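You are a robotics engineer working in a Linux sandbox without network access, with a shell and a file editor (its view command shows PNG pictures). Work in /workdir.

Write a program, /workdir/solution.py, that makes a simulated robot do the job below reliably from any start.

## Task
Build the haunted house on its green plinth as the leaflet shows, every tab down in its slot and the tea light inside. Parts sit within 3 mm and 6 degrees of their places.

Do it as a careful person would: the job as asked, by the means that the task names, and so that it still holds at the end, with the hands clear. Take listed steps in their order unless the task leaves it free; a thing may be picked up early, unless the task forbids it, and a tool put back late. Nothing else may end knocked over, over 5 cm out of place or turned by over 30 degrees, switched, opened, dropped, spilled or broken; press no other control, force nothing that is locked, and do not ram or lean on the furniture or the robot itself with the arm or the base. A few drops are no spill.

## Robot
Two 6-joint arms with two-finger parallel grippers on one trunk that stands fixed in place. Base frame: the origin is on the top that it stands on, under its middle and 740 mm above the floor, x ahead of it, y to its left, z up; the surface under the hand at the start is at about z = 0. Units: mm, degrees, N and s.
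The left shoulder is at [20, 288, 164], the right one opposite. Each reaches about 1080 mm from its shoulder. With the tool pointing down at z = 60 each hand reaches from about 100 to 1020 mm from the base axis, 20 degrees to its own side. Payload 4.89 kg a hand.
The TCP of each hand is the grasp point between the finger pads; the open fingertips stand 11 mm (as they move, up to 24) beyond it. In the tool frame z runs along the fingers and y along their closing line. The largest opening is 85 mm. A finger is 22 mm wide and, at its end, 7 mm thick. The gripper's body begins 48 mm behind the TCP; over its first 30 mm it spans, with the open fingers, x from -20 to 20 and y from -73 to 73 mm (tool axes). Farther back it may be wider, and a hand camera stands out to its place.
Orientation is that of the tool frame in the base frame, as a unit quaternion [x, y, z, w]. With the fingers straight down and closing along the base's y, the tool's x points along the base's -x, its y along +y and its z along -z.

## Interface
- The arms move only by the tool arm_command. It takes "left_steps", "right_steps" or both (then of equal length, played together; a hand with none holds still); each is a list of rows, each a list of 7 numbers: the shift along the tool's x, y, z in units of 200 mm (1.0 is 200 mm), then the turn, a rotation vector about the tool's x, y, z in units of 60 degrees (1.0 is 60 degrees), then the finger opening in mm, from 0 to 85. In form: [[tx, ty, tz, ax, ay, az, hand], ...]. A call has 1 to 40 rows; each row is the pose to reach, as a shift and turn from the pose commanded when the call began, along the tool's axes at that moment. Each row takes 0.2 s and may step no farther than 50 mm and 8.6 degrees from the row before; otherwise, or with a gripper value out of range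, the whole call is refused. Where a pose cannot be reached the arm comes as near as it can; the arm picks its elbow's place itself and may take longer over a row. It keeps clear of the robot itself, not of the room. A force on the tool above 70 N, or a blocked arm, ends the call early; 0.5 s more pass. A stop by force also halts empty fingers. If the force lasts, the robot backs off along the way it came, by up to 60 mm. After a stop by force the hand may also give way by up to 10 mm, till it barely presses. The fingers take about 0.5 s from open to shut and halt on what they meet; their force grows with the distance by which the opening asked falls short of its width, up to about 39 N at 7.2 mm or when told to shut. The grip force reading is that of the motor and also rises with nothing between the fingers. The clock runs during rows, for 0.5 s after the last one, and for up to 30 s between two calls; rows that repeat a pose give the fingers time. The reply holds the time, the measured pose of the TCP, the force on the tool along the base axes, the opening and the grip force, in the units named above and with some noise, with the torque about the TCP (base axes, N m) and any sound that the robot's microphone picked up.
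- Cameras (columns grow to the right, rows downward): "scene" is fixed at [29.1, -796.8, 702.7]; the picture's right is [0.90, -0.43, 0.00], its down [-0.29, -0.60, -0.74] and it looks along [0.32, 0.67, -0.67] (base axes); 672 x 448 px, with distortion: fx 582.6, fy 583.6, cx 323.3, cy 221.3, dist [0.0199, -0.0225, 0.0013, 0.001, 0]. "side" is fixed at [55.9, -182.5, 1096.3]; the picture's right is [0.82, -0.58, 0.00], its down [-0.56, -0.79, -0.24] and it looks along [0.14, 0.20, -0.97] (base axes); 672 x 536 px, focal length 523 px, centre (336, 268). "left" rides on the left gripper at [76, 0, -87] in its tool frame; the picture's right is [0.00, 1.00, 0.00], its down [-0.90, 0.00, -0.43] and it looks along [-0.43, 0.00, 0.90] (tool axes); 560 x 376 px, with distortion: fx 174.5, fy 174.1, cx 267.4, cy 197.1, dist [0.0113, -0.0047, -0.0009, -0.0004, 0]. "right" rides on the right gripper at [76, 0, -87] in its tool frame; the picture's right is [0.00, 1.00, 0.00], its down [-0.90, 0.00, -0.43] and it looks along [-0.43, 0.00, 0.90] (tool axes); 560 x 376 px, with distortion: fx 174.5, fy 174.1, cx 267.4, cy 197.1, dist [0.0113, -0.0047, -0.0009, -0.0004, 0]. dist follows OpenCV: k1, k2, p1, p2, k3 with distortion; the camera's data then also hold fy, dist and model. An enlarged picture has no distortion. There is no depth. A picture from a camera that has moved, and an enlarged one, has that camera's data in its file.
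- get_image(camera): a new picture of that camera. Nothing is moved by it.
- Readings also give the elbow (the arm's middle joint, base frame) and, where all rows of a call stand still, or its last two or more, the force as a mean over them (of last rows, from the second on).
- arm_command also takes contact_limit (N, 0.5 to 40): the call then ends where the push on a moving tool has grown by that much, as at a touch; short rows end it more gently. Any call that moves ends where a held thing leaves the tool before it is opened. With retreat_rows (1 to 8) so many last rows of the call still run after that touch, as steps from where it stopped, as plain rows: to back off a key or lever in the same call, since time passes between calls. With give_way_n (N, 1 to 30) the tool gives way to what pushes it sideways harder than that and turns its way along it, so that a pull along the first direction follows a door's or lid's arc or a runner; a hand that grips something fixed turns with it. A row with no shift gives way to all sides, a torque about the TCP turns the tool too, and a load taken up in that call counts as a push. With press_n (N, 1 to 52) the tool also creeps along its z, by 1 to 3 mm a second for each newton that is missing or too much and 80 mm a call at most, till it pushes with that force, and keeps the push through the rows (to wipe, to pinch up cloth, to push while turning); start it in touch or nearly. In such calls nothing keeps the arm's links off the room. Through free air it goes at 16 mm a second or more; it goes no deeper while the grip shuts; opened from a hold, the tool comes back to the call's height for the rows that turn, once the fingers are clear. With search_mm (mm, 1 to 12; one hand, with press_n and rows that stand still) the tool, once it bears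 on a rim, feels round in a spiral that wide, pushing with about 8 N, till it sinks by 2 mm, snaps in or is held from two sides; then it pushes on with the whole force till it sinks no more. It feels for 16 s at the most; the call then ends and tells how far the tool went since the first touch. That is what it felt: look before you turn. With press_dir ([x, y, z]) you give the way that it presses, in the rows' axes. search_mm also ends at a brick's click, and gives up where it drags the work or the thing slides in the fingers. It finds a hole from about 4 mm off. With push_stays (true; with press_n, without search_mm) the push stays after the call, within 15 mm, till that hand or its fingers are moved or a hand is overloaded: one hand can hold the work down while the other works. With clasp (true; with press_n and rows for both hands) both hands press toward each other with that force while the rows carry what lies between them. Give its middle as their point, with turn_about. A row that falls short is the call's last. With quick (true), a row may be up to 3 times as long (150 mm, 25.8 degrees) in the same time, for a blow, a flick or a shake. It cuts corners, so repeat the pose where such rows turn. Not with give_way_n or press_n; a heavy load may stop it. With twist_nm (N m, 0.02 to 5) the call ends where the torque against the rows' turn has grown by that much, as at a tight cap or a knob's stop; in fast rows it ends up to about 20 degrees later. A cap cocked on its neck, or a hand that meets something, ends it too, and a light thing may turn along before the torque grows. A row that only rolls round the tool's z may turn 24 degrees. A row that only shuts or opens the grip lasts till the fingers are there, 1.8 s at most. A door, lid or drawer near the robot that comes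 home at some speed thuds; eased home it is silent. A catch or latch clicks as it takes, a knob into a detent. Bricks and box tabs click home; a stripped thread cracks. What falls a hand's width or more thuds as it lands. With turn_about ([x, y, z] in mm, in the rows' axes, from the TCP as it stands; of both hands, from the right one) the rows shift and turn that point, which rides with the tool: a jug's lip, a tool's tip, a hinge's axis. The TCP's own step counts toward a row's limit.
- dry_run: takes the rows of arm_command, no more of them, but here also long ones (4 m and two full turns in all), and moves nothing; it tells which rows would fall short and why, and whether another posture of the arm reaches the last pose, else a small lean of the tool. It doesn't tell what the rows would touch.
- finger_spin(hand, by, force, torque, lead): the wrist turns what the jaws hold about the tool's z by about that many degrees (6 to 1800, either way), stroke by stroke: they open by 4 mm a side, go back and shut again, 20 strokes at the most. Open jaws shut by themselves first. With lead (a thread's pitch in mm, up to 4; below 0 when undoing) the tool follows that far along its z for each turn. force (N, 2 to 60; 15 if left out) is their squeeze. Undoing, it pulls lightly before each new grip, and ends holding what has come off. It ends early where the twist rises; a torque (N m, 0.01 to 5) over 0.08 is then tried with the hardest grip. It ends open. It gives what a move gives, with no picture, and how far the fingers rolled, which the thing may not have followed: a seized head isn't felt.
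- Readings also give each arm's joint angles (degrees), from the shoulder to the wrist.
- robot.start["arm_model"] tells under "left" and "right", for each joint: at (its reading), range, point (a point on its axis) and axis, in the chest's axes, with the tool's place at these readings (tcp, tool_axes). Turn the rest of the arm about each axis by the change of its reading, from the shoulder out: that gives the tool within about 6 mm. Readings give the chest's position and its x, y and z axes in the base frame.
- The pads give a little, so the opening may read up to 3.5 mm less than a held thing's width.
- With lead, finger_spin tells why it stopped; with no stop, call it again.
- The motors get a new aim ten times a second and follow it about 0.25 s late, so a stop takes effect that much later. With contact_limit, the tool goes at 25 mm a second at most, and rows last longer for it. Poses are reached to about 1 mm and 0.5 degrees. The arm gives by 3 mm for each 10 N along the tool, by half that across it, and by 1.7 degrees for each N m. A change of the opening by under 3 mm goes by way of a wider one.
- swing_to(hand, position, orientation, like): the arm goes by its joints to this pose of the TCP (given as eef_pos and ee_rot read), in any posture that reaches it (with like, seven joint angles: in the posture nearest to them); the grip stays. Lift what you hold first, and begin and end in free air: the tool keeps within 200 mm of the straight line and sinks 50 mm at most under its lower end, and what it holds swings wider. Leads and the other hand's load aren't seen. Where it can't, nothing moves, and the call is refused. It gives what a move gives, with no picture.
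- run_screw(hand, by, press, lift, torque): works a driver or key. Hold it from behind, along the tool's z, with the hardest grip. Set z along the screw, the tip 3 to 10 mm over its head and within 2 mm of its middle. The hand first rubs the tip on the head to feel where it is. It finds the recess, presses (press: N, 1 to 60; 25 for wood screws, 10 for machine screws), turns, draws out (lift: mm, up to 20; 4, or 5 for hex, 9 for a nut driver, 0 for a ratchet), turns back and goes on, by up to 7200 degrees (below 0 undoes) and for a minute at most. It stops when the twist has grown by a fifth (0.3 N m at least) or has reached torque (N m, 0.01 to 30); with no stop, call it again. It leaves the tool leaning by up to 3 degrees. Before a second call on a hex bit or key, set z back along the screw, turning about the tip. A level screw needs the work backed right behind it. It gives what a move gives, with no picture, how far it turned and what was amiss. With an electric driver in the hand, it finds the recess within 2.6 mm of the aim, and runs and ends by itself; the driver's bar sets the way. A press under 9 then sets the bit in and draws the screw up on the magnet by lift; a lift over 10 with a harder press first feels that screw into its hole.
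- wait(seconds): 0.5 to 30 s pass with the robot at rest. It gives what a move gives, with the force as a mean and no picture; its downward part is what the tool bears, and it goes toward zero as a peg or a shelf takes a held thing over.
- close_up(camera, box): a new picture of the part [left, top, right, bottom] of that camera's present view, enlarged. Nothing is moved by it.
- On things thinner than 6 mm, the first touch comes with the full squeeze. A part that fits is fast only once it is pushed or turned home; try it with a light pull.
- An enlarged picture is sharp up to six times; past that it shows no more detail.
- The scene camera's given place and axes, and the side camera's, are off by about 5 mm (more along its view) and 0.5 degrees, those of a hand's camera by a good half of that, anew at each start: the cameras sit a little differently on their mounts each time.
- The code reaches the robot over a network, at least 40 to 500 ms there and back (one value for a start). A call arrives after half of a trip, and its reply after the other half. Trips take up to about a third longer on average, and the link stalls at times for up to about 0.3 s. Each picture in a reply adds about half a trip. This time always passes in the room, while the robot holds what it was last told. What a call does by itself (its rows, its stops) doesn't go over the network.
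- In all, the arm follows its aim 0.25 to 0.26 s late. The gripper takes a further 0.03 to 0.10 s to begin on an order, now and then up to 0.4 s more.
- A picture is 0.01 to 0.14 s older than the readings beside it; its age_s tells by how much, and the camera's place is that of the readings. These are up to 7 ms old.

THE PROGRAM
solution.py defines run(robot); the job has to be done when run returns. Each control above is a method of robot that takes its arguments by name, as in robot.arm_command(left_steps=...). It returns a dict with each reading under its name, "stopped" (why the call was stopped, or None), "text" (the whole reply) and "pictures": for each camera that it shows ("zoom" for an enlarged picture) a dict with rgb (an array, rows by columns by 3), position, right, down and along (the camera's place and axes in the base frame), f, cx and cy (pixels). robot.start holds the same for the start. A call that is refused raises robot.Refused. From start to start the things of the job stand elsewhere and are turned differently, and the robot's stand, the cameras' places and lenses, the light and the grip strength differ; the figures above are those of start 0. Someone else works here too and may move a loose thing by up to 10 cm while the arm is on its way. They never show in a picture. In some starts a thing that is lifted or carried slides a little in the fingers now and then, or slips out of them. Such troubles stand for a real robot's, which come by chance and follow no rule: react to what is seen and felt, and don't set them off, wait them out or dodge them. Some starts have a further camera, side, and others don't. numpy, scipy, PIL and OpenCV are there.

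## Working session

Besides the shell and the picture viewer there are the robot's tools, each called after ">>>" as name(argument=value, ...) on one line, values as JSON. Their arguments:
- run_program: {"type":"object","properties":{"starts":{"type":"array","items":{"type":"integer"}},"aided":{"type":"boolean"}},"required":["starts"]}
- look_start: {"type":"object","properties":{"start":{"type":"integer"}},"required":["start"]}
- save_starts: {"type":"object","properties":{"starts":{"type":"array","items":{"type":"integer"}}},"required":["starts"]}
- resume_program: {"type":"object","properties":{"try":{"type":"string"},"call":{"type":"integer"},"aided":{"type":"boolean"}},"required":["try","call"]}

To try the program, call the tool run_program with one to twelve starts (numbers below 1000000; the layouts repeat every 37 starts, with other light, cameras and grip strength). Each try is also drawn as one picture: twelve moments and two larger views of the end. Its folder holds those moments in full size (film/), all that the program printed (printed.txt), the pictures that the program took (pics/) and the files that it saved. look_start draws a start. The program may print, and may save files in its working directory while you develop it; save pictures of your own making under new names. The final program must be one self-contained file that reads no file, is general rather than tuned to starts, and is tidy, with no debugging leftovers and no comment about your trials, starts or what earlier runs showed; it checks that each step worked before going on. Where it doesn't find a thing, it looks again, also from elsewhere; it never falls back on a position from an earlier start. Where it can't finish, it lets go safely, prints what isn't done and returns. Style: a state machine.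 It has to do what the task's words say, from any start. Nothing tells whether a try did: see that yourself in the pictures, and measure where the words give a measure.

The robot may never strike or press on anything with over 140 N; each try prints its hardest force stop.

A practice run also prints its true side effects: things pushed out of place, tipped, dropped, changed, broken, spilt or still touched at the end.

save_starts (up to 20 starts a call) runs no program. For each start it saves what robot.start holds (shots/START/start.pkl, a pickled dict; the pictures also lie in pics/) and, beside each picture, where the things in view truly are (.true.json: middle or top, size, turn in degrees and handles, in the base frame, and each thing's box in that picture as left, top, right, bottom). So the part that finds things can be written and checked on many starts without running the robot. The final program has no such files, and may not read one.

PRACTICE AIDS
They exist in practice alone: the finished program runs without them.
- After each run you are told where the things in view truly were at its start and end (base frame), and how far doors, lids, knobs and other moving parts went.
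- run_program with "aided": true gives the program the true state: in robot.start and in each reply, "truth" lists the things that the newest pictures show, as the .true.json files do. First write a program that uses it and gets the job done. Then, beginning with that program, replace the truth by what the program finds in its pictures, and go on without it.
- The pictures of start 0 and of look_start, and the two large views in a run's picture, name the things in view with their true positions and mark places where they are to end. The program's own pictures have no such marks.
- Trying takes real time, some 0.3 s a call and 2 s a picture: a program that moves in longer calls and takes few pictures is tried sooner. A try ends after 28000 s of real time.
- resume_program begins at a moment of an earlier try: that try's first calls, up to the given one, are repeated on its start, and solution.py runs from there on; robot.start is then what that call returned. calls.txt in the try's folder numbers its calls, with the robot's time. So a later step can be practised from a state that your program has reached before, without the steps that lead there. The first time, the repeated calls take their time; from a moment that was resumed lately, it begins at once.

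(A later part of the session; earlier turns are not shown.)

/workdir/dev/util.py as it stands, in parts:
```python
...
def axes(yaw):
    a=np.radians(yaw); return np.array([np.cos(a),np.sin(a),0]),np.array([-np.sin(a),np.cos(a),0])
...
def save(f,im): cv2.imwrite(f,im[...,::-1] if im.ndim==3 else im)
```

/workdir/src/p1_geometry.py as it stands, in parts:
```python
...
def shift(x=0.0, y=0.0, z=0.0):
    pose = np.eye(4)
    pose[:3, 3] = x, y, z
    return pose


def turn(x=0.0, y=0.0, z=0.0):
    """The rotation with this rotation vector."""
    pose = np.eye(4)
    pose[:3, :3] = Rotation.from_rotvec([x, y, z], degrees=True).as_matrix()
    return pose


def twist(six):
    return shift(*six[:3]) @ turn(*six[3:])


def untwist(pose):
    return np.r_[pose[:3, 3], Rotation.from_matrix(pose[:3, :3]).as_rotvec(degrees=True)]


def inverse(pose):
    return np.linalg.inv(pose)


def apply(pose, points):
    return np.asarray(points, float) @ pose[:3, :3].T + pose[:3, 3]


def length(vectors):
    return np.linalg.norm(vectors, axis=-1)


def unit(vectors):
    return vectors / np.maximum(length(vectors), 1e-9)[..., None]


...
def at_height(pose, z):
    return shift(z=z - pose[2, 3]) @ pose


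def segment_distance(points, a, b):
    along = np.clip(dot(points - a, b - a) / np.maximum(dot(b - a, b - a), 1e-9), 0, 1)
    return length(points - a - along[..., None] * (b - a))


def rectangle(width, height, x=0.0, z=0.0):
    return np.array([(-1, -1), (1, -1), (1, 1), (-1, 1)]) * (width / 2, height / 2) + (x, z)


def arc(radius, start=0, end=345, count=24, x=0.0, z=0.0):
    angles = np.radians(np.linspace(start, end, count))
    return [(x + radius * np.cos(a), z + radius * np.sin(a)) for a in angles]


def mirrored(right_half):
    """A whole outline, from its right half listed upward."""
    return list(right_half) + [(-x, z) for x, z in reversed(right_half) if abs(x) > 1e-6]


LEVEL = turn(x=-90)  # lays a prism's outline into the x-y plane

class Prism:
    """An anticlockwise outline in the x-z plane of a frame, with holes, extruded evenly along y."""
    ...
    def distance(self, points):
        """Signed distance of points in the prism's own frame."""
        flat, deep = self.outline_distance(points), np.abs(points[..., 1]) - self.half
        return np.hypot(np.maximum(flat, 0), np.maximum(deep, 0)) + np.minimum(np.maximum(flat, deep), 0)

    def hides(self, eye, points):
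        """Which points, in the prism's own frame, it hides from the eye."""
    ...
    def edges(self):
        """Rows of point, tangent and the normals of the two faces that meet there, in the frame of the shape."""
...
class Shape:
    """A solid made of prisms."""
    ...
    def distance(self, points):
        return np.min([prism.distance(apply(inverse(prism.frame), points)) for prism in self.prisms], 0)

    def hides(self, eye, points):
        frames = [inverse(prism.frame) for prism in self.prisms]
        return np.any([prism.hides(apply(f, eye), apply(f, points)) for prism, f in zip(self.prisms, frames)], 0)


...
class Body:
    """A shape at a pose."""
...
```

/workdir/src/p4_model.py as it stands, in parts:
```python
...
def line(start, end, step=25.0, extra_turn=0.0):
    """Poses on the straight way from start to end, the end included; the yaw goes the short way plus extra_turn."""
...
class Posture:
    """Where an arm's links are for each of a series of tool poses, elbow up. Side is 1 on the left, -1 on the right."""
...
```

```bash
cd /workdir; cat dev/e4.py | head -40; head -50 runs/007_start3/printed.txt | cut -c1-170; echo; cat dev/e5.py | head -30; head -40 runs/008_start3/printed.txt | cut -c1-170
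```

```text
def run(robot):
    L, R = Arm(robot,'left'), Arm(robot,'right')
    for tgt,yaw in (([330,60,250],0),([310,350,200],-90),([300,-20,120],-130)):
        for k in range(5): L.move(tgt,tool_down(yaw))
        r=robot.wait(seconds=2); print(r['left_eef_pos'], np.array(tgt))
    L.move([300,-20,100],tool_down(-130),step=5)
    L.move([300,-20,80],tool_down(-130),step=2)
    L.move([300,-20,100],tool_down(-130),step=20)
    L.move([300,-20,80],tool_down(-130),contact_limit=5)
    L.move([300,-20,250],tool_down(-130))
    L.move([236,350,250],tool_down(-90),30)
    r=L.dry([236,350,80],tool_down(-90),10); print({k:v for k,v in r.items()})
    r=L.dry([236,350,80],tool_down(90),10); print(r['text'])
    R.move([236,-368,250],tool_down(90),30)
    r=R.dry([236,-368,50],tool_down(90),10); print(r['text'])
    r=R.dry([236,-450,50],tool_down(90),10); print(r['text'])
    r=R.dry([236,350,80],tool_down(90)); print(r['text'])
    r=L.dry([161,364,20],tool_down(-90),20); print(r['text'])
left to [330.  60. 250.] err [ 0.9 -1.3  1.8] [ 0.   -0.23  0.11] F [0.5, 0.8, 0.2] op 85.4 None 1.8
left to [330.  60. 250.] err [ 0.3  0.5 -1.2] [0. 0. 0.] F [-0.6, -0.6, -0.5] op 85.4 None 2.6
left to [330.  60. 250.] err [-0.6  0.4  0.1] [0.   0.   0.11] F [0.4, -0.1, -0.8] op 85.4 None 3.4
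left to [330.  60. 250.] err [0.2 0.6 0. ] [ 0.    0.   -0.46] F [-0.2, -0.2, 0.1] op 85.4 None 4.2
left to [330.  60. 250.] err [-0.1  0.5 -0.1] [0.   0.   0.11] F [0.0, -0.9, -0.7] op 85.4 None 5.1
[329.9, 60.5, 249.9] [330  60 250]
left to [310. 350. 200.] err [-0.5  0.4 -2. ] [-0.08  0.24 -0.  ] F [0.0, -0.1, -0.3] op 85.4 None 10.7
left to [310. 350. 200.] err [ 0.5 -0.5 -0.2] [0.24 0.24 0.08] F [0.1, 0.5, 0.2] op 85.4 None 11.5
left to [310. 350. 200.] err [-0.4  0.3 -0.1] [-0.4  -0.24  0.08] F [0.2, -0.1, 0.5] op 85.4 None 12.3
left to [310. 350. 200.] err [-0.5  0.3  1. ] [ 0.16 -0.32  0.08] F [0.1, -0.6, -0.7] op 85.4 None 13.1
left to [310. 350. 200.] err [ 0.7 -0.5 -0.3] [ 0.16  0.16 -0.4 ] F [0.5, 0.9, 0.7] op 85.4 None 14.0
[310.3, 349.5, 199.7] [310 350 200]
left to [300. -20. 120.] err [1.3 0.7 2.1] [-0.05  0.1   0.16] F [0.0, 0.3, -0.6] op 85.4 None 19.7
left to [300. -20. 120.] err [ 0.4 -1.3 -1.8] [-0.05  0.1   0.16] F [1.1, 0.5, -0.7] op 85.4 None 21.3
left to [300. -20. 120.] err [-1.5  0.6  0.8] [-0.05  0.1   0.16] F [0.3, 0.3, -0.4] op 85.4 None 22.1
left to [300. -20. 120.] err [-0.6 -0.5 -0.2] [-0.05  0.1  -0.46] F [-0.4, 0.8, -0.2] op 85.4 None 23.1
left to [300. -20. 120.] err [-0.6 -0.5 -0.2] [-0.06 -0.41  0.05] F [-1.0, -0.1, 0.3] op 85.4 None 23.9
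[300.7, -20.4, 119.8] [300 -20 120]
left to [300. -20. 100.] err [ 2.9 -0.1  1.3] [-0.05  0.1   0.05] F [0.5, 0.1, -0.2] op 85.4 None 27.9
left to [300. -20.  80.] err [-0.6  0.4 -0.1] [-0.05  0.1   0.05] F [-0.3, 1.0, -0.2] op 85.4 None 30.7
left to [300. -20. 100.] err [-0.9 -1.4  0.3] [-0.05  0.1   0.05] F [0.7, -0.1, 0.0] op 85.4 None 31.7
left to [300. -20.  80.] err [1.2 0.9 1. ] [-0.05  0.1   0.05] F [-1.0, -0.3, -0.1] op 85.4 None 33.1
left to [300. -20. 250.] err [-5.8 -1.6 -1.8] [ 0.45 -0.42  0.05] F [0.3, -0.5, -0.4] op 85.4 None 34.5
left to [236. 350. 250.] err [ 3.4  0.  -1.2] [-0.08  0.24 -0.  ] F [0.0, 0.7, 0.3] op 30.0 None 37.1
{'stopped': None, 'text': "left hand would fall short: row 10, 11, 12, 13, 14, 15, 16, 17 (row 10: the arm would meet the robot's body; short by 4.0 mm and 0.0 degrees; n
left hand would fall short: row 15, 16, 17, 18, 19, 20, 21, 22, 23 (row 15: the arm would meet the robot's body; short by 9.0 mm and 10.0 degrees; no clear posture reache
right to [ 236. -368.  250.] err [0.5 2.6 0.6] [-0.08  0.08  0.32] F [0.3, -0.5, -0.3] op 30.3 None 40.2
right hand would fall short: row 8, 9, 10, 11, 12, 13, 14, 15, 16, 17, 18, 19, 20, 21 (row 8: the arm would meet the robot's body; short by 5.0 mm and 0.0 degrees; no cle
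right hand would fall short: row 8, 9, 10, 11, 12, 13, 14, 15, 16, 17, 18, 19, 20, 21, 22 (row 8: the arm would meet the robot's body; short by 7.0 mm and 0.0 degrees; no
right hand would fall short: row 15, 16, 17 (row 15: the arm would meet the other arm; short by 41.0 mm and 0.0 degrees; no clear posture reaches the last pose from here;
left hand would fall short: row 3, 4, 5, 6, 7, 8, 9, 10, 11, 12, 13 (row 3: the arm would meet the robot's body; short by 6.0 mm and 0.0 degrees; no clear posture reaches

def run(robot):
    L = Arm(robot,'left')
    st={'p':L.p.copy(),'R':L.R.copy()}
    def show(tag,r):
        p=np.array(r['left_eef_pos']); R=Rot.from_quat(r['left_ee_rot']).as_matrix()
        print(tag,r['time_s'],p-st['p'],Rot.from_matrix(R@st['R'].T).as_rotvec(degrees=True),r['left_joint angles'])
    def mv(p,yaw,step=45,hold=0,**kw):
        L.p,L.R=st['p'],st['R']
        rows=L.rows(np.array(p,float),tool_down(yaw),85,step); rows+=[rows[-1]]*hold
        r=robot.arm_command(left_steps=rows,**kw); st['p']=np.array(p,float); st['R']=tool_down(yaw); show('move %s'%p,r)
    def w(n,t=0.5):
        for k in range(n): show('   wait',robot.wait(seconds=t))
    mv([330,0,250],0); w(6); w(2,3)
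    mv([330,0,100],0); w(6)
    mv([330,0,250],0); w(4)
    mv([330,0,100],0,hold=10); w(4)
    for k in range(6): mv([330+.3*(k+1),0,100],0)
    w(2)
    for k in range(6): mv([331.8-.3*(k+1),0,100],0)
    w(2)
    for k in range(6): mv([330,0,100-2*(k+1)],0)
    w(3)
    mv([330,0,70],0,step=2); w(4)
    mv([330,0,100],0); w(2)
    mv([330,0,70],0,contact_limit=5); w(4)
move [330, 0, 250] 1.9 [ 2.  -1.1  1.3] [ 0.   -0.11  0.11] [41.7, 0.4, 0.0, 103.7, 104.2, 90.1, 41.8]
   wait 3.0 [ 2.  -1.1  1.3] [0.   0.   0.11] [41.7, 0.4, 0.0, 103.8, 104.2, 90.0, 41.7]
   wait 4.1 [ 2.  -1.1  1.3] [0.   0.   0.11] [41.7, 0.4, 0.0, 103.8, 104.2, 90.0, 41.7]
   wait 5.4 [ 2.  -1.1  1.3] [0.   0.   0.11] [41.7, 0.4, 0.0, 103.8, 104.2, 90.0, 41.7]
   wait 6.5 [ 2.  -1.1  1.3] [0.   0.   0.11] [41.7, 0.4, 0.0, 103.8, 104.2, 90.0, 41.7]
   wait 7.6 [ 2.  -1.1  1.3] [0.   0.   0.11] [41.7, 0.4, 0.0, 103.8, 104.2, 90.0, 41.7]
   wait 8.7 [ 2.  -1.1  1.2] [0.   0.   0.11] [41.7, 0.4, 0.0, 103.8, 104.2, 90.0, 41.7]
   wait 12.3 [ 2.  -1.1  1.2] [0.   0.   0.11] [41.7, 0.4, 0.0, 103.8, 104.2, 90.0, 41.7]
   wait 15.9 [ 2.  -1.1  1.2] [0.   0.   0.11] [41.7, 0.4, 0.0, 103.8, 104.2, 90.0, 41.7]
move [330, 0, 100] 17.4 [ 0.2  1.4 -2.1] [0.11 0.11 0.  ] [41.6, 9.8, 0.0, 118.4, 128.1, 90.0, 41.6]
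   wait 18.5 [ 0.3  1.3 -1.7] [0.   0.   0.11] [41.6, 9.7, 0.0, 118.5, 128.2, 90.0, 41.6]
   wait 19.6 [ 0.3  1.3 -1.7] [0.   0.   0.11] [41.6, 9.7, 0.0, 118.5, 128.2, 90.0, 41.6]
   wait 20.7 [ 0.3  1.3 -1.7] [0.   0.   0.11] [41.6, 9.7, 0.0, 118.5, 128.2, 90.0, 41.6]
   wait 21.8 [ 0.3  1.3 -1.7] [0.   0.   0.11] [41.6, 9.7, 0.0, 118.5, 128.2, 90.0, 41.6]
   wait 22.9 [ 0.3  1.3 -1.7] [0.   0.   0.11] [41.6, 9.7, 0.0, 118.5, 128.2, 90.0, 41.6]
   wait 23.9 [ 0.3  1.3 -1.7] [0.   0.   0.11] [41.6, 9.7, 0.0, 118.5, 128.2, 90.0, 41.6]
move [330, 0, 250] 25.4 [ 0.4 -0.2 -2.3] [-0.11 -0.11  0.11] [41.7, 0.2, 0.0, 104.5, 104.8, 90.0, 41.7]
   wait 26.4 [ 0.6 -0.3 -2.7] [0.   0.   0.11] [41.7, 0.3, 0.0, 104.4, 104.7, 90.0, 41.7]
   wait 27.6 [ 0.6 -0.3 -2.6] [0.   0.   0.11] [41.7, 0.3, 0.0, 104.4, 104.7, 90.0, 41.7]
   wait 28.6 [ 0.6 -0.3 -2.6] [0.   0.   0.11] [41.7, 0.3, 0.0, 104.4, 104.7, 90.0, 41.7]
   wait 29.8 [ 0.6 -0.3 -2.6] [0.   0.   0.11] [41.7, 0.3, 0.0, 104.4, 104.7, 90.0, 41.7]
move [330, 0, 100] 33.2 [-0.3  1.5  0.6] [0.   0.   0.11] [41.6, 9.5, 0.0, 118.4, 127.9, 90.0, 41.6]
   wait 34.3 [-0.3  1.5  0.6] [0. 0. 0.] [41.6, 9.5, 0.0, 118.4, 127.9, 90.0, 41.6]
   wait 35.4 [-0.3  1.5  0.6] [0.   0.   0.11] [41.6, 9.5, 0.0, 118.4, 127.9, 90.0, 41.6]
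   wait 36.5 [-0.3  1.5  0.6] [0. 0. 0.] [41.6, 9.5, 0.0, 118.4, 127.9, 90.0, 41.6]
   wait 37.7 [-0.3  1.5  0.6] [0.   0.   0.11] [41.6, 9.5, 0.0, 118.4, 127.9, 90.0, 41.6]
move [330.3, 0, 100] 38.5 [0.3 0.5 0.5] [0.   0.   0.11] [41.6, 9.6, 0.0, 118.2, 127.8, 90.0, 41.7]
move [330.6, 0, 100] 39.3 [0.1 0.5 0.5] [0.   0.   0.11] [41.6, 9.6, 0.0, 118.2, 127.8, 90.0, 41.7]
move [330.9, 0, 100] 40.1 [-0.2  0.5  0.5] [0.   0.   0.11] [41.6, 9.6, 0.0, 118.2, 127.8, 90.0, 41.7]
move [331.2, 0, 100] 40.9 [ 0.6  0.3 -0.5] [0.   0.   0.11] [41.5, 9.8, 0.0, 118.2, 128.0, 90.0, 41.6]
move [331.5, 0, 100] 41.7 [ 0.2  0.3 -0.5] [0.   0.   0.11] [41.5, 9.8, 0.0, 118.2, 128.0, 90.0, 41.6]
move [331.8, 0, 100] 42.5 [-0.1  0.3 -0.5] [0.   0.   0.11] [41.5, 9.8, 0.0, 118.2, 128.0, 90.0, 41.6]
   wait 43.6 [ 0.   0.3 -0.5] [0.   0.   0.11] [41.5, 9.8, 0.0, 118.2, 128.0, 90.0, 41.6]
   wait 44.7 [-0.1  0.3 -0.5] [0.   0.   0.11] [41.5, 9.8, 0.0, 118.2, 128.0, 90.0, 41.6]
move [331.5, 0, 100] 45.5 [ 0.2  0.3 -0.5] [0.   0.   0.11] [41.5, 9.8, 0.0, 118.2, 128.0, 90.0, 41.6]
move [331.2, 0, 100] 46.3 [ 0.4 -0.6 -1.5] [0.   0.   0.11] [41.6, 10.0, 0.0, 118.1, 128.1, 90.0, 41.7]
move [330.90000000000003, 0, 100] 47.1 [-0.2 -0.1 -1. ] [0.   0.   0.11] [41.7, 9.9, 0.0, 118.2, 128.1, 90.0, 41.7]
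move [330.6, 0, 100] 48.0 [ 0.1 -0.1 -1. ] [0.   0.   0.11] [41.7, 9.9, 0.0, 118.2, 128.1, 90.0, 41.7]
move [330.3, 0, 100] 48.8 [-0.7 -0.1 -0.9] [0.   0.   0.11] [41.7, 9.8, 0.0, 118.3, 128.1, 90.0, 41.8]
move [330.0, 0, 100] 49.6 [ 0.6 -0.1  0.1] [0.   0.   0.11] [41.7, 9.8, 0.0, 118.1, 127.9, 90.0, 41.7]
```

```bash
cd /workdir/src && cat > p2_kit.py <<'E'


# ----------------------------------------------------------------------------------------------------------------------
# The kit. A panel's frame lies in the middle of its shoulder line: x across it, y through it and z up.
# ----------------------------------------------------------------------------------------------------------------------

THICKNESS, TAB_DEPTH, SLOT_PLAY = 5.0, 13.0, 0.5
PLINTH_TOP, HOLDER_TOP, RING_HEIGHT = 24.0, 16.0, 5.0


@dataclass(eq=False)
class Kind:
    """A kind of part, and its place in the frame of the plinth's top."""
    name: str
    shape: Shape
    seat: np.ndarray
    tab: float = 0.0  # half the length of its tab


def panel(name, colour, tab, outline, seat):
    foot = [(-tab, 0), (-tab, 1.5 - TAB_DEPTH), (1.5 - tab, -TAB_DEPTH), (tab - 1.5, -TAB_DEPTH),
            (tab, 1.5 - TAB_DEPTH), (tab, 0)]
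    return Kind(name, Shape(Prism(foot + list(outline), THICKNESS, colour)), seat, tab)


GABLE_OUTLINE = mirrored([(45, 0), (45, 70), (0, 115)])
WALL_OUTLINE = mirrored([(34, 0), (34, 68)])
TREE_OUTLINE = mirrored([(24, 0), (24, 2), (7.5, 21), (6.3, 38), (20.5, 51), (27.5, 73), (24.5, 75), (17, 54), (5.6, 46),
                         (4.2, 68), (14.5, 85), (11.5, 87), (3.6, 76), (2.6, 88)])
GHOST_OUTLINE = mirrored([(19, 0), (17, 28), (25, 35), (26.5, 39), (23, 41.5), (16, 38)]
                         + arc(16, 0, 90, 7, z=47))
STONE_OUTLINE = mirrored([(17, 0)] + arc(17, 0, 90, 7, z=28))
FENCE_OUTLINE = [(33, 0), (33, 7)] + [(x + dx, z) for x in (26, 13, 0, -13, -26)
                                      for dx, z in ((4, 7), (4, 28), (0, 35), (-4, 28), (-4, 7))] + [(-33, 7), (-33, 0)]

TEA_LIGHT = Kind("tea light", Shape(
    Prism(arc(18.5), 20, "white", shift(z=10) @ LEVEL),
    Prism(arc(3.0, 0, 300, 6), 12, None, shift(z=30) @ LEVEL)), shift(-22, 24))
BACK_GABLE = panel("back gable", "purple", 18, GABLE_OUTLINE, shift(-22, 61.5))
LEFT_WALL = panel("left side wall", "purple", 22, WALL_OUTLINE, shift(-64.5, 24) @ turn(z=90))
RIGHT_WALL = panel("right side wall", "purple", 22, WALL_OUTLINE, shift(20.5, 24) @ turn(z=90))
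DOOR_GABLE = panel("door gable", "purple", 28, GABLE_OUTLINE, shift(-22, -13.5))
ROOF = Kind("roof", Shape(
    Prism([(0, 0), (58, -58), (61.5, -54.5), (0, 7), (-61.5, -54.5), (-58, -58)], 104, "dark"),
    Prism(rectangle(75, 14, z=14), THICKNESS, "orange", turn(z=90))), shift(-22, 24, 115))
GHOST = panel("ghost", "white", 14, GHOST_OUTLINE, shift(68, -12))
TREE = panel("tree", "dark", 16, TREE_OUTLINE, shift(73, 45))
FENCE = panel("fence", "orange", 25, FENCE_OUTLINE, shift(-58, -60))
GRAVESTONE = panel("gravestone", "grey", 11.5, STONE_OUTLINE, shift(35, -60))
STEPS = [TEA_LIGHT, BACK_GABLE, LEFT_WALL, RIGHT_WALL, DOOR_GABLE, ROOF, GHOST, TREE, FENCE, GRAVESTONE]


def slot(kind):
    corners = np.c_[rectangle(2 * kind.tab + SLOT_PLAY, THICKNESS + SLOT_PLAY), np.zeros(4)]
    return apply(kind.seat, corners)[:, :2]


PLINTH = Shape(
    Prism(rectangle(210, 160), PLINTH_TOP, "green", shift(z=-PLINTH_TOP / 2) @ LEVEL.T,
          [slot(kind) for kind in STEPS if kind.tab]),
    Prism(arc(23), RING_HEIGHT, None, TEA_LIGHT.seat @ shift(z=RING_HEIGHT / 2) @ LEVEL))
HOLDER = Shape(Prism(rectangle(300, 120), HOLDER_TOP, None, shift(z=-HOLDER_TOP / 2) @ LEVEL))
HOLDER_SEATS = [{BACK_GABLE: (-100, 37), DOOR_GABLE: (20, 37), LEFT_WALL: (20, -37), RIGHT_WALL: (-100, -37)},
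                {TREE: (35, 37), GHOST: (118, 37), FENCE: (38, -37), GRAVESTONE: (120, -37)}]
E
python3 - <<'E'
import re
s=open('/workdir/src/p1_geometry.py').read()
s=s.replace('LEVEL = turn(x=-90)  # lays a prism\'s outline into the x-y plane','LEVEL = turn(x=-90)  # lays a prism\'s outline into the x-y plane, with its holes\' rims on top')
open('/workdir/src/p1_geometry.py','w').write(s)
s=open('/workdir/src/p2_kit.py').read().replace('LEVEL.T','LEVEL'); open('/workdir/src/p2_kit.py','w').write(s)
exec(open('/workdir/src/p1_geometry.py').read()+s)
print(LEVEL.round(2)); e=PLINTH.edges; print(len(e), e[[0,1,-1,400,450]].round(1)); e=BACK_GABLE.shape.edges; print(e[[0,20,60]].round(1),len(e))
E
```

```text
[[ 1. -0.  0.  0.]
 [ 0.  0.  1.  0.]
 [-0. -1.  0.  0.]
 [ 0.  0.  0.  1.]]
830 [[[-1.03e+02 -8.00e+01 -0.00e+00]
  [ 1.00e+00  0.00e+00  0.00e+00]
  [ 0.00e+00 -0.00e+00  1.00e+00]
  [ 0.00e+00 -1.00e+00 -0.00e+00]]

 [[-9.89e+01 -8.00e+01 -0.00e+00]
  [ 1.00e+00  0.00e+00  0.00e+00]
  [ 0.00e+00 -0.00e+00  1.00e+00]
  [ 0.00e+00 -1.00e+00 -0.00e+00]]

 [[ 2.00e-01  1.80e+01  8.00e-01]
  [ 0.00e+00  0.00e+00 -1.00e+00]
  [ 9.00e-01 -4.00e-01 -0.00e+00]
  [ 1.00e+00 -1.00e-01 -0.00e+00]]

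 [[-5.80e+00  6.42e+01  0.00e+00]
  [ 1.00e+00  0.00e+00  0.00e+00]
  [ 0.00e+00 -0.00e+00  1.00e+00]
  [ 0.00e+00 -1.00e+00 -0.00e+00]]

 [[ 2.33e+01  3.61e+01  0.00e+00]
  [-0.00e+00 -1.00e+00 -0.00e+00]
  [ 0.00e+00 -0.00e+00  1.00e+00]
  [-1.00e+00  0.00e+00  0.00e+00]]]
[[[-18.   -2.5  -1.9]
  [  0.    0.   -1. ]
  [  0.   -1.    0. ]
  [ -1.    0.    0. ]]

 [[ -7.3   2.5 -13. ]
  [  1.    0.    0. ]
  [  0.    1.    0. ]
  [  0.    0.   -1. ]]

 [[ 45.   -2.5  22.8]
  [  0.    0.    1. ]
  [  0.   -1.    0. ]
  [  1.    0.    0. ]]] 227
```

```bash
cd /workdir/src && cat > p3_vision.py <<'E'


# ----------------------------------------------------------------------------------------------------------------------
# Vision
# ----------------------------------------------------------------------------------------------------------------------

CELL = 4.0
TABLE_X, TABLE_Y = np.arange(40, 580, CELL), np.arange(-680, 680, CELL)


def step_up(value, at, width):
    return 0.5 + 0.5 * np.tanh((value - at) / width)


def sample(image, pixels):
    pixels = pixels.astype(np.float32)
    return cv2.remap(image, pixels[..., 0], pixels[..., 1], cv2.INTER_LINEAR, borderMode=cv2.BORDER_REPLICATE)


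@dataclass(eq=False)
class Camera:
    """What is known of a hand camera: its pose on the tool, and the colour in which it shows the table's wood."""
    mount: np.ndarray
    wood: np.ndarray = field(default_factory=lambda: np.array([185.0, 140.0, 95.0]))


class Picture:
    """An enlarged picture, with the tool poses and the robot's spheres at the time when it was taken."""

    def __init__(self, data, camera, tool, carrier, spheres):
        self.rgb = np.asarray(data["rgb"], np.float32)
        self.focal, self.centre = data["f"], np.array([data["cx"], data["cy"]]) - 0.5
        self.size = np.array(self.rgb.shape[1::-1])
        self.camera, self.tool, self.carrier, self.spheres = camera, tool, carrier, spheres
        self._layers = {}

    @property
    def pose(self):
        return self.tool @ self.camera.mount

    def project(self, points, pose=None):
        local = apply(inverse(self.pose if pose is None else pose), points)
        return self.centre + self.focal * local[..., :2] / np.maximum(local[..., 2:], 1.0)

    def shows(self, points, border=3):
        """Which points lie within the picture and not behind the robot."""
        pixels, eye = self.project(points), self.pose[:3, 3]
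        shown = ((pixels > border) & (pixels < self.size - 1 - border)).all(-1)
        rays, centres = points[shown] - eye, self.spheres[:, :3] - eye
        along = unit(rays) @ centres.T
        behind = (along > 0) & (along < length(rays)[:, None])
        behind &= dot(centres, centres) - along ** 2 < (self.spheres[:, 3] + 1) ** 2
        shown[shown] = ~behind[:, length(centres) > 35].any(1)
        return shown

    def likeness(self, colour):
        """How well each pixel fits a colour, from 0 to 1."""
        balanced = cv2.GaussianBlur(self.rgb, (0, 0), 0.7) * (np.array([185, 140, 95]) / self.camera.wood)
        r, g, b = np.log(balanced + 6).transpose(2, 0, 1)
        neutral = step_up(b - r, -0.42, 0.08) * step_up(g - b, -0.2, 0.06) * step_up(r - g, -0.1, 0.05)
        return {"green": lambda: step_up(g - np.maximum(r, b), 0.1, 0.06),
                "purple": lambda: step_up(b - g, 0.22, 0.08) * step_up(r - g, 0.05, 0.06),
                "orange": lambda: step_up(r - g, 0.55, 0.07) * step_up(g - b, 0.2, 0.1),
                "dark": lambda: np.maximum(step_up(-np.maximum(r, b), -3.75, 0.15), neutral * step_up(-g, -4.65, 0.12)),
                "grey": lambda: neutral * step_up(g, 3.9, 0.15),
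                "white": lambda: neutral * step_up(g, 4.5, 0.15),
                None: lambda: np.ones_like(g)}[colour]()

    def layer(self, colour, blur):
        """Three channels of tone and one of likeness to a colour, blurred."""
        key = colour, round(blur, 1)
        if key not in self._layers:
            if blur:
                self._layers[key] = cv2.GaussianBlur(self.layer(colour, 0), (0, 0), blur)
            else:
                self._layers[key] = np.dstack([np.sqrt(self.rgb / 255), self.likeness(colour)]).astype(np.float32)
        return self._layers[key]


class Sight:
    """The edges of a body that a picture shows, and how they move in it when the body moves in its own frame."""

    def __init__(self, picture, body, others):
        self.picture, eye, axes = picture, picture.pose[:3, 3], body.pose[:3, :3]
        points = body.points
        tangents, first, second = (body.shape.edges[:, k] @ axes.T for k in (1, 2, 3))
        faces = np.c_[dot(first, eye - points), dot(second, eye - points)] > 0
        seen = faces.any(1) & picture.shows(points) & (np.abs(dot(tangents, unit(eye - points))) < 0.995)
        for other in [body, *others]:
            if seen.any() and segment_distance(other.centre, eye, body.centre) < other.shape.radius + body.shape.radius:
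                seen[seen] = ~other.hides(eye, points[seen])
        self.local, self.colours = body.shape.points[seen], body.shape.colours[seen]
        self.outline = ~faces[seen].all(1)
        self.scale = picture.focal / max(apply(inverse(picture.pose), body.centre)[2], 30.0)
        points = points[seen]
        self.pixels = picture.project(points)

        def motion(direction):
            return (picture.project(points + 0.01 * direction) - self.pixels) / 0.01

        self.tangents = unit(motion(tangents[seen]))
        normals = self.tangents[:, ::-1] * (1, -1)
        outward = motion(second[seen] + first[seen] * self.outline[:, None])
        self.normals = normals * np.where(dot(normals, outward) < 0, -1, 1)[:, None]
        turns = [np.radians(np.cross(axis, points - body.pose[:3, 3])) for axis in axes.T]
        self.jacobian = np.stack([motion(direction) for direction in [*axes.T, *turns]])

    def _read(self, pixels, blur):
        """The layers at pixels whose last but one axis runs over the edge points."""
        values = np.zeros(pixels.shape[:-1] + (4,), np.float32)
        for colour in set(self.colours):
            chosen = self.colours == colour
            values[:, chosen] = sample(self.picture.layer(colour, blur), pixels[:, chosen])
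        return values

    def agreement(self, moves, blur_mm):
        """For each small move of the body, how much contrast and right colour its edges would lie on."""
        blur = 2 ** (round(2 * np.log2(np.clip(blur_mm * self.scale, 0.7, 16))) / 2)
        pixels = self.pixels + np.tensordot(moves, self.jacobian, 1)
        inner, outer = (self._read(pixels + side * (blur + 0.5) * self.normals, blur) for side in (-1, 1))
        contrast = np.tanh(length((inner - outer)[..., :3]) / 0.15)
        return (contrast * (0.3 + 0.7 * inner[..., 3]) + self.outline * (inner - outer)[..., 3]).sum(1)

    def measure(self, reach_mm):
        """For each edge point, how far along its normal the picture's edge lies (pixels), and how sure that is."""
        reach = max(reach_mm * self.scale, 1.5)
        steps = np.arange(-reach - 4, reach + 4, 0.25)
        lines = self.pixels + steps[:, None, None] * self.normals
        profiles = np.mean([self._read(lines + aside * self.tangents, 0) for aside in (-1.5, 0, 1.5)], 0)
        slope = length(gaussian_filter1d(profiles[..., :3], 3.0, axis=0, order=1)) * 4
        peaks = (slope > np.roll(slope, 1, 0)) & (slope >= np.roll(slope, -1, 0)) & (np.abs(steps) < reach)[:, None]
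        strength = peaks * np.tanh(slope / 0.06) * (0.4 + 0.6 * np.roll(profiles[..., 3], 10, 0))
        best = np.clip((strength * np.exp(-(steps[:, None] / reach) ** 2)).argmax(0), 1, len(steps) - 2)
        index = np.arange(len(best))
        before, peak, after = (slope[best + k, index] for k in (-1, 0, 1))
        offsets = steps[best] + 0.125 * np.clip((before - after) / (before - 2 * peak + after - 1e-9), -1, 1)
        return offsets, strength[best, index]


@dataclass
class Match:
    """A fitted pose; support is the share of its visible outline that the pictures confirm, count its edge points."""
    pose: np.ndarray
    support: float = 0.0
    count: int = 0

    def __bool__(self):
        return bool(self.support > 0.55 and self.count >= 12)


def sights_of(shape, pose, pictures, others, in_hand=False):
    sights = [Sight(p, Body(shape, p.carrier @ pose if in_hand else pose), others) for p in pictures]
    return [sight for sight in sights if len(sight.pixels) > 3]


def judge(shape, pose, pictures, others=(), in_hand=False):
    """How well the pictures agree with a shape at a pose."""
    found = [np.minimum(2 * sight.measure(0.8)[1], 1)[sight.outline]
             for sight in sights_of(shape, pose, pictures, others, in_hand)]
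    found = np.concatenate([[0.0], *found])
    return Match(pose, found.mean(), len(found) - 1)


def fit(shape, guess, pictures, spread, others=(), in_hand=False):
    """Fits a shape's edges to pictures. Spread is the guess's doubt along and about the shape's own axes."""
    spread = np.maximum(spread, 1e-3)
    random, pose = np.random.default_rng(0), guess
    blur = max(spread[:3].max(), np.radians(spread[3:].max()) * shape.radius / 2) / 2
    doubt = np.diag(spread ** 2)
    while blur > 0.3:
        sights = sights_of(shape, pose, pictures, others, in_hand)
        count = sum(len(sight.pixels) for sight in sights)
        if not count:
            return Match(guess)
        moved, mean = untwist(inverse(guess) @ pose), np.zeros(6)
        for _ in range(4):
            moves = random.multivariate_normal(mean, doubt, 300)
            score = sum(sight.agreement(moves, blur) for sight in sights) / count
            best = moves[np.argsort(0.004 * (((moves + moved) / spread) ** 2).sum(1) - score)[:30]]
            mean, doubt = best.mean(0), 0.25 * doubt + 0.75 * np.cov(best.T)
        pose, blur, doubt = pose @ twist(mean), blur / 2, 2 * doubt + np.diag((spread / 12) ** 2)
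    for reach in (1.5, 1.0, 0.7):
        sights = sights_of(shape, pose, pictures, others, in_hand)
        if not sights:
            return Match(guess)
        rows = np.concatenate([dot(sight.jacobian, sight.normals).T for sight in sights])
        offsets, weights = np.concatenate([sight.measure(reach) for sight in sights], 1)
        moved, move = untwist(inverse(guess) @ pose), np.zeros(6)
        for width in (3.0, 1.5, 0.7, 0.5, 0.5):
            weighted = rows.T * weights ** 2 / (1 + ((offsets - rows @ move) / width) ** 2)
            move = np.linalg.solve(weighted @ rows + np.diag(spread ** -2.0), weighted @ offsets - moved / spread ** 2)
        pose = pose @ twist(move)
    return judge(shape, pose, pictures, others, in_hand)


def calibrate(plinth, pictures):
    """Corrects the plinth's pose and the mounts of the cameras that took the pictures, from all of them together."""
    cameras = list(dict.fromkeys(picture.camera for picture in pictures))
    spread = np.r_[5, 5, 1.0, 0.05, 0.05, 2, np.tile([3, 3, 3, 0.7, 0.7, 0.7], len(cameras))]
    seen = []
    for picture in pictures:
        match = fit(PLINTH, plinth.pose, [picture], np.array([4, 4, 3, 0.3, 0.3, 1.5]))
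        if match:
            sight = Sight(picture, Body(PLINTH, match.pose), ())
            offsets, weights = sight.measure(0.8)
            seen.append((sight, sight.pixels + offsets[:, None] * sight.normals, weights))
    if any(sum(sight.picture.camera is camera for sight, _, _ in seen) < 3 for camera in cameras):
        return False

    def unpack(values):
        mounts = {camera: CAMERA_MOUNT @ twist(six) for camera, six in zip(cameras, values[6:].reshape(-1, 6))}
        return plinth.pose @ twist(values[:6]), mounts

    def residuals(values):
        pose, mounts = unpack(values)
        errors = [values / spread]
        for sight, pixels, weights in seen:
            picture = sight.picture
            projected = picture.project(apply(pose, sight.local), picture.tool @ mounts[picture.camera])
            errors.append(weights * dot(projected - pixels, sight.normals))
        return np.concatenate(errors)

    plinth.pose, mounts = unpack(least_squares(residuals, 0 * spread, loss="soft_l1", f_scale=0.3, x_scale=spread).x)
    for camera in cameras:
        camera.mount = mounts[camera]
    return True


class ColourMap:
    """How much of each colour a set of pictures shows at each place over the table, level by level."""

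    def __init__(self, pictures):
        self.pictures, self._levels, self._views = pictures, {}, {}

    def _view(self, level):
        if level not in self._views:
            grid = np.stack(np.meshgrid(TABLE_X, TABLE_Y, [6.0 * level + 3], indexing="ij"), -1)[:, :, 0]
            self._views[level] = [(picture.project(grid).astype(np.float32),
                                   np.kron(picture.shows(grid[::2, ::2]), np.ones((2, 2), bool))[:len(grid)])
                                  for picture in self.pictures]
        return self._views[level]

    def level(self, colour, level):
        if (colour, level) not in self._levels:
            total, count = 0.0, 0.2
            for picture, (pixels, shown) in zip(self.pictures, self._view(level)):
                total, count = total + shown * sample(picture.layer(colour, 1.5), pixels)[..., 3], count + shown
            self._levels[colour, level] = np.pad(total / count, 60).astype(np.float32)
        return self._levels[colour, level]

    def search(self, shape, rest, count=4, allowed=1.0):
        """The best places for a shape that lies as at the pose rest, but shifted and turned about the upright."""
        random, probes = np.random.default_rng(0), []
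        coloured = [prism for prism in shape.prisms if prism.colour]
        for prism in coloured:
            inside = apply(prism.frame, random.uniform(prism.low, prism.high, (600, 3)))
            inside = apply(rest, inside[shape.distance(inside) < 0])
            around = apply(prism.frame, random.uniform(prism.low - 16, prism.high + 16, (600, 3)))
            around = apply(rest, around[(shape.distance(around) > 7) & (shape.distance(around) < 16)])
            for points, sign in ((inside, 1), (around, -1)):
                points = points[points[:, 2] > 0][:120 // len(coloured) + 20]
                probes += [(prism.colour, point, sign / len(points) / len(coloured)) for point in points]
        yaws = np.arange(0, 360, np.clip(np.degrees(7 / shape.radius), 3, 20))
        scores = np.zeros((len(yaws), len(TABLE_X), len(TABLE_Y)), np.float32)
        for score, yaw in zip(scores, yaws):
            cells = np.rint(apply(turn(z=yaw), [point for _, point, _ in probes]) / CELL).astype(int) + 60
            for (colour, point, weight), (i, j, _) in zip(probes, cells):
                score += weight * self.level(colour, int(point[2] // 6))[i:i + len(TABLE_X), j:j + len(TABLE_Y)]
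        scores *= allowed
        places = []
        for _ in range(count):
            k, i, j = np.unravel_index(scores.argmax(), scores.shape)
            places.append((float(scores[k, i, j]), shift(TABLE_X[i], TABLE_Y[j]) @ turn(z=yaws[k]) @ rest))
            alike = np.abs((yaws - yaws[k] + 180) % 360 - 180) < (25 if shape.radius > 30 else 181)
            scores[alike, max(i - 6, 0):i + 7, max(j - 6, 0):j + 7] = -1
        return places
E
cat > p5_hand.py <<'E'


# ----------------------------------------------------------------------------------------------------------------------
# The hands
# ----------------------------------------------------------------------------------------------------------------------

VIEW_FOCAL, VIEW_SIZE = 174.5, np.array([560, 376])


class Setback(Exception):
    """A step did not go as planned."""


class Dropped(Setback):
    """The part has left the fingers."""


class Hand:
    """One arm with its gripper and camera. Its load is the held body, posed in the tool frame."""

    def __init__(self, robot, name, side):
        self.robot, self.name, self.side = robot, name, side
        self.camera, self.load, self.other = Camera(CAMERA_MOUNT), None, None
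        view = robot.start["pictures"][name]
        self.view_focal, self.view_centre = view["f"], np.array([view["cx"], view["cy"]])
        self.view_size = np.array(np.shape(view["rgb"])[1::-1])
        self.read(robot.start)
        self.aim, self.grip = self.pose, min(self.opening, 85.0)

    def read(self, reply):
        self.pose = shift(*reply[self.name + "_eef_pos"])
        self.pose[:3, :3] = Rotation.from_quat(reply[self.name + "_ee_rot"]).as_matrix()
        self.opening = reply[self.name + "_opening"]
        self.force = np.array(reply[self.name + "_ft_force"])

    @property
    def posture(self):
        return self.posture_at(self.pose)

    def posture_at(self, poses, opening=None):
        return Posture(self.side, poses, np.clip(self.opening if opening is None else opening, 0, 85))

    def rows(self, poses):
        moves = [untwist(inverse(self.aim) @ pose) for pose in poses]
        return [[*map(float, move[:3] / 200), *map(float, move[3:] / 60), float(self.grip)] for move in moves]

    def command(self, poses, **options):
        """One call of the arm; says whether it ran to its end."""
        reply = self.robot.arm_command(**{self.name + "_steps": self.rows(poses)}, **options)
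        self.read(reply)
        self.other.read(reply)
        error = untwist(inverse(poses[-1]) @ self.pose)
        if reply["stopped"] or "press_n" in options or length(error[:3]) > 7 or length(error[3:]) > 2:
            self.aim = self.pose
        else:
            self.aim = poses[-1] @ twist(0.1 * error)
        if self.load and self.grip == 0 and (self.opening < 2.0 or "left the tool" in str(reply["stopped"])):
            raise Dropped("it slipped out of the fingers")
        return not reply["stopped"] and ("press_n" in options or self.aim is not self.pose)

    def follow(self, poses, **options):
        """Goes through the poses, in as many calls as that takes; says whether it got to the last."""
        poses = list(poses)
        while poses:
            count = 1
            while count < min(len(poses), 38) and length(untwist(inverse(self.aim) @ poses[count])[3:]) < 100:
                count += 1
            rows, poses = poses[:count], poses[count:]
            if not self.command(rows + rows[-1:] * (not poses), **options):
                return False
        return True

    def move(self, target, step=25.0, **options):
        return self.follow(line(self.aim, target, step), **options)

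    def settle(self, target, tolerance=0.8):
        """Closes in on a pose that is nearly reached."""
        for attempt in range(4):
            if length(self.pose[:3, 3] - target[:3, 3]) < tolerance:
                break
            self.move(shift(z=0.2 * (-1) ** attempt) @ target, 5.0)

    def set_grip(self, opening):
        self.grip = opening
        self.command([self.aim] * 3)

    def press(self, direction, force, rows, **options):
        """Creeps along a direction of the base frame until it pushes with the force."""
        along = [float(value) for value in self.aim[:3, :3].T @ direction]
        return self.command([self.aim] * rows, press_n=force, press_dir=along, **options)

    def objections(self, poses):
        """What the robot's own check has against a series of poses, if anything."""
        keep = np.unique(np.linspace(0, len(poses) - 1, 40).round().astype(int))
        rows = self.rows([poses[k] for k in keep])
        for before, row in zip(rows, rows[1:]):
            vector = np.array(row[3:6])
            options = [vector, vector - 6 * unit(vector)]
            row[3:6] = map(float, min(options, key=lambda option: length(option - before[3:6])))
        text = self.robot.dry_run(**{self.name + "_steps": rows})["text"]
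        return text if "short" in text else None

    def photograph(self, points, margin=10.0):
        """An enlarged picture of the part of the view that holds these points."""
        local = apply(inverse(self.pose @ self.camera.mount), points)
        depth = np.maximum(local[:, 2:], 30.0)
        pixels = self.view_centre + self.view_focal * local[:, :2] / depth
        low = np.clip((pixels - margin * self.view_focal / depth).min(0), 0, self.view_size)
        high = np.clip((pixels + margin * self.view_focal / depth).max(0), 0, self.view_size)
        size = np.ceil(self.view_size * np.clip(((high - low) / self.view_size).max(), 1 / 6, 1))
        corner = np.clip((low + high - size) // 2, 0, self.view_size - size)
        reply = self.robot.close_up(camera=self.name, box=[int(v) for v in (*corner, *(corner + size))])
        postures = self.posture, self.other.posture
        spheres = np.concatenate([np.c_[posture.spheres[0], posture.radii] for posture in postures])
        carrier = self.other.pose if self.other.load else self.pose
        return Picture(reply["pictures"]["zoom"], self.camera, self.pose, carrier, spheres)
E
cat > ../dev/build.py <<'E'
import sys,glob
parts=sorted(glob.glob('/workdir/src/p*.py'))
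skip=[a[1:] for a in sys.argv[1:] if a.startswith('-')]
src=''.join(open(p).read() for p in parts if not any(s in p for s in skip))
for a in sys.argv[1:]:
    if not a.startswith('-'): src+='\n\n'+open(a).read()
open('/workdir/solution.py','w').write(src)
compile(src,'s','exec')
E
cat > ../dev/lib.py <<'E'
import glob,sys,pickle,time
sys.path.insert(0,'/workdir/dev')
exec(compile(''.join(open(p).read() for p in sorted(glob.glob('/workdir/src/p*.py'))),'/tmp/all.py','exec'))
open('/tmp/all.py','w').write(''.join(open(p).read() for p in sorted(glob.glob('/workdir/src/p*.py'))))
from util import load_start,grid,save
np.set_printoptions(precision=2,suppress=True,linewidth=170)
def tcp(r,n):
    T=shift(*r[n+'_eef_pos']); T[:3,:3]=Rotation.from_quat(r[n+'_ee_rot']).as_matrix(); return T
def draw(pic,bodies,others=(),gamma=.7):
    im=(255*(pic.rgb/255)**gamma).astype(np.uint8).copy()
    for b in bodies:
        s=Sight(pic,b,[o for o in others if o is not b])
        if len(s.pixels)<1: continue
        off,w=s.measure(.8)
        for u,o,ww in zip(s.pixels,s.outline,w):
            cv2.circle(im,(int(u[0]*16),int(u[1]*16)),14,((0,255,255) if ww>.3 else (255,0,0)) if o else (255,255,0),-1,cv2.LINE_AA,4)
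    return im
def rectify(pic,T,ar,br,res,step=10,gamma=.6):
    A,B=np.meshgrid(np.arange(*ar,res),np.arange(br[1],br[0],-res))
    im=sample(pic.rgb,pic.project(apply(T,np.stack([A,0*A,B],-1))))
    im=np.clip((im/255.)**gamma*255,0,255).astype(np.uint8)
    for x in range(int(np.ceil(ar[0]/step))*step,int(ar[1])+1,step):
        u=int(round((x-ar[0])/res))
        if u<im.shape[1]: im[::3,u]=(0,255,255); cv2.putText(im,str(x),(u+1,10),0,.35,(255,255,255))
    for y in range(int(np.ceil(br[0]/step))*step,int(br[1])+1,step):
        v=int(round((br[1]-y)/res))
        if v<im.shape[0]: im[v,::3]=(0,255,255); cv2.putText(im,str(y),(0,v-1),0,.35,(255,255,255))
    return im
E
cd /workdir; cat > /tmp/t2.py <<'E'
exec(open('/workdir/dev/lib.py').read())
log=pickle.load(open('/workdir/runs/006_start3/cal.pkl','rb'))
cams={'left':Camera(CAMERA_MOUNT),'right':Camera(CAMERA_MOUNT)}
def mk(n,r,z,carrier=np.eye(4)):
    T=tcp(r,n); k=Posture(1 if n=='left' else -1,T,85); return Picture(z,cams[n],T,carrier,np.c_[k.spheres[0],k.radii])
pics=[mk(*e) for e in log[:12]]
pl=Body(PLINTH,shift(311,-35,24)@turn(z=-75))
t=time.time(); print(calibrate(pl,pics),time.time()-t, untwist(pl.pose)); 
for c in cams.values(): print(untwist(inverse(CAMERA_MOUNT)@c.mount))
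for p in pics:
    m=fit(PLINTH,pl.pose,[p],np.array([2,2,0,0,0,1])); print(untwist(inverse(pl.pose)@m.pose),m.support,m.count)
pickle.dump(({n:c.mount for n,c in cams.items()},pl.pose),open('/tmp/cal3.pkl','wb'))
save('/tmp/m.png',grid([draw(p,[pl]) for p in pics[3:5]],2))
E
python3 /tmp/t2.py
```

```text
True 2.4475533962249756 [309.4  -36.55  23.72  -0.21   0.13 -75.7 ]
[ 1.45 -0.63 -0.72 -0.14 -0.05 -0.2 ]
[ 0.89  1.08 -4.25 -0.49 -0.29  0.17]
[ 0.13  0.05 -0.   -0.   -0.    0.02] 0.9971671388101983 352
[-0.03 -0.1   0.   -0.    0.   -0.02] 0.9942118536475246 325
[ 0.07  0.04  0.    0.    0.   -0.03] 0.9893768484261887 338
[-0.02  0.05  0.    0.    0.   -0.13] 0.9879108724299441 355
[ 0.04  0.05 -0.    0.    0.    0.04] 0.9873417721518988 315
[ 0.1  -0.06  0.    0.   -0.    0.13] 0.9970845481049563 342
[-0.01  0.1   0.   -0.   -0.   -0.06] 0.9967832274057649 351
[-0.28 -0.07 -0.   -0.    0.    0.03] 0.9906086891444761 334
[-0.09  0.06  0.   -0.   -0.   -0.03] 0.9614859719159771 326
[-0.04  0.07 -0.    0.   -0.   -0.02] 0.9971751412429378 353
[ 0.08 -0.07 -0.   -0.   -0.    0.06] 0.9681766453484996 328
[-0.01 -0.16  0.   -0.    0.   -0.07] 0.9966012327426887 331
```

View /tmp/m.png

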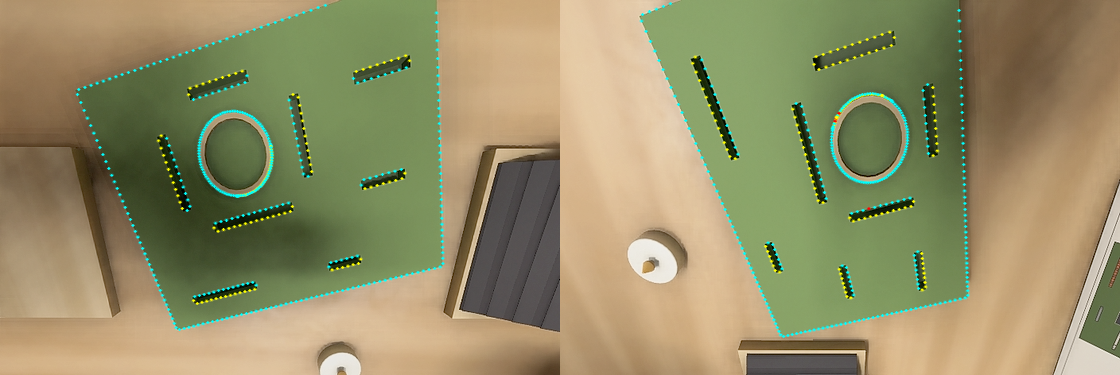

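```bash
cd /workdir; sed -i 's/np.r_\[5, 5, 1.0, 0.05, 0.05, 2,/np.r_[5, 5, 1.5, 0.3, 0.3, 2,/' src/p3_vision.py; python3 /tmp/t2.py | head -7; cat > /tmp/t3.py <<'E'
exec(open('/workdir/dev/lib.py').read())
log=pickle.load(open('/workdir/runs/006_start3/cal.pkl','rb')); g=pickle.load(open('/workdir/runs/011_start3/geo.pkl','rb'))
M,_=pickle.load(open('/tmp/cal3.pkl','rb')); cams={n:Camera(m) for n,m in M.items()}
def mk(n,r,z,carrier=np.eye(4),extra=None):
    T=tcp(r,n); k=Posture(1 if n=='left' else -1,T,85); S=np.c_[k.spheres[0],k.radii]
    if extra is not None: S=np.r_[S,np.c_[extra.spheres[0],extra.radii]]
    return Picture(z,cams[n],T,carrier,S)
def over(im,outline,ar,br,res):
    q=np.c_[(outline[:,0]-ar[0])/res,(br[1]-outline[:,1])/res]; cv2.polylines(im,[(q*16).astype(np.int32)],True,(255,255,0),1,cv2.LINE_AA,4); return im
ims=[]
for i,kind,n,o,h in ((12,BACK_GABLE,'right','left',128),(14,DOOR_GABLE,'right','left',128),(18,TREE,'left','right',101),(20,GHOST,'left','right',76)):
    ps=[mk(n,e[1],e[2],tcp(e[1],o),Posture(1 if o=='left' else -1,tcp(e[1],o),5)) for e in log[i:i+2]]
    t=[t for t in log[i][3] if t['name']==log[i][0]][0]
    W=shift(*t['centre'])@turn(z=t['yaw'])@shift(z=13-h/2)
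    m=fit(kind.shape,inverse(ps[0].carrier)@W,ps,np.array([2,1,2,.5,1,.5]),in_hand=True)
    print(kind.name,untwist(m.pose@DOWN),m.support,m.count)
    W=ps[0].carrier@m.pose; s=np.sign(apply(inverse(W),ps[0].pose[:3,3])[1])
    ar=(-48,48) if h>120 else (-32,32)
    ims.append(over(rectify(ps[0],W@shift(y=2.5*s),ar,(-16,104),.19),kind.shape.prisms[0].outline,ar,(-16,104),.19))
save('/tmp/m.png',np.hstack(ims)); ims=[]
for i,kind,n in ((0,FENCE,'picket fence'),(1,GRAVESTONE,'gravestone'),(2,TREE,'bare tree'),(3,GHOST,'ghost figure'),(5,LEFT_WALL,'side wall')):
    e=g[i]; p=mk(e[1],e[2],e[3]); t=[t for t in e[4] if t['name']==n][-1]
    W=at_height(shift(*t['centre']),16)@turn(z=t['yaw'])
    m=fit(kind.shape,W,[p],np.array([2,2,.2,.3,0,1]),[Body(HOLDER,W)]); print(kind.name,t['centre'],untwist(m.pose),m.support,m.count)
    ims.append(over(rectify(p,m.pose@shift(y=2.5),(-36,36),(-3,98),.2),kind.shape.prisms[0].outline,(-36,36),(-3,98),.2))
save('/tmp/m2.png',np.hstack(ims))
E
python3 /tmp/t3.py
```

```text
True 2.4754273891448975 [309.4  -36.55  23.72  -0.24   0.14 -75.71]
[ 1.47 -0.64 -0.73 -0.14 -0.06 -0.19]
[ 0.89  1.1  -4.24 -0.49 -0.3   0.18]
[ 0.13  0.05 -0.    0.   -0.    0.02] 0.9971671388101983 352
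[-0.03 -0.1   0.   -0.    0.   -0.02] 0.994242586241178 325
[ 0.07  0.04  0.    0.    0.   -0.03] 0.9893945566320841 338
[-0.02  0.05  0.    0.    0.   -0.13] 0.9859774080889948 355
back gable [ -0.34  -0.09 105.25  -0.29   0.05  -0.95] 0.78333192707723 202
door gable [ -0.34   0.07 119.94   0.47   0.13   0.03] 0.9310063666898042 202
tree [ -3.58  -0.07  79.41  -0.16   0.16 179.93] 0.8070734076016972 281
ghost [ -0.07  -0.35  66.55   0.31   0.19 179.64] 0.7773587913568473 220
fence [236.0, -368.0, 27.0] [ 235.74 -367.95   15.87   -0.11    0.11  -90.02] 0.9920209269190944 214
gravestone [236.0, -450.0, 32.0] [ 235.65 -450.11   15.92   -0.18    0.18  -90.3 ] 0.9554280722409152 88
tree [310.0, -365.0, 54.0] [ 310.9  -364.99   16.02    0.24   -0.24  -90.12] 0.7978223583411945 171
ghost [310.0, -448.0, 41.0] [ 309.91 -447.86   15.97   -0.17    0.16  -90.29] 0.6657443837991551 91
left side wall [236.0, 230.0, 44.0] [235.69 230.3   15.72  -0.02   0.02 -89.65] 0.986218111187804 101
```

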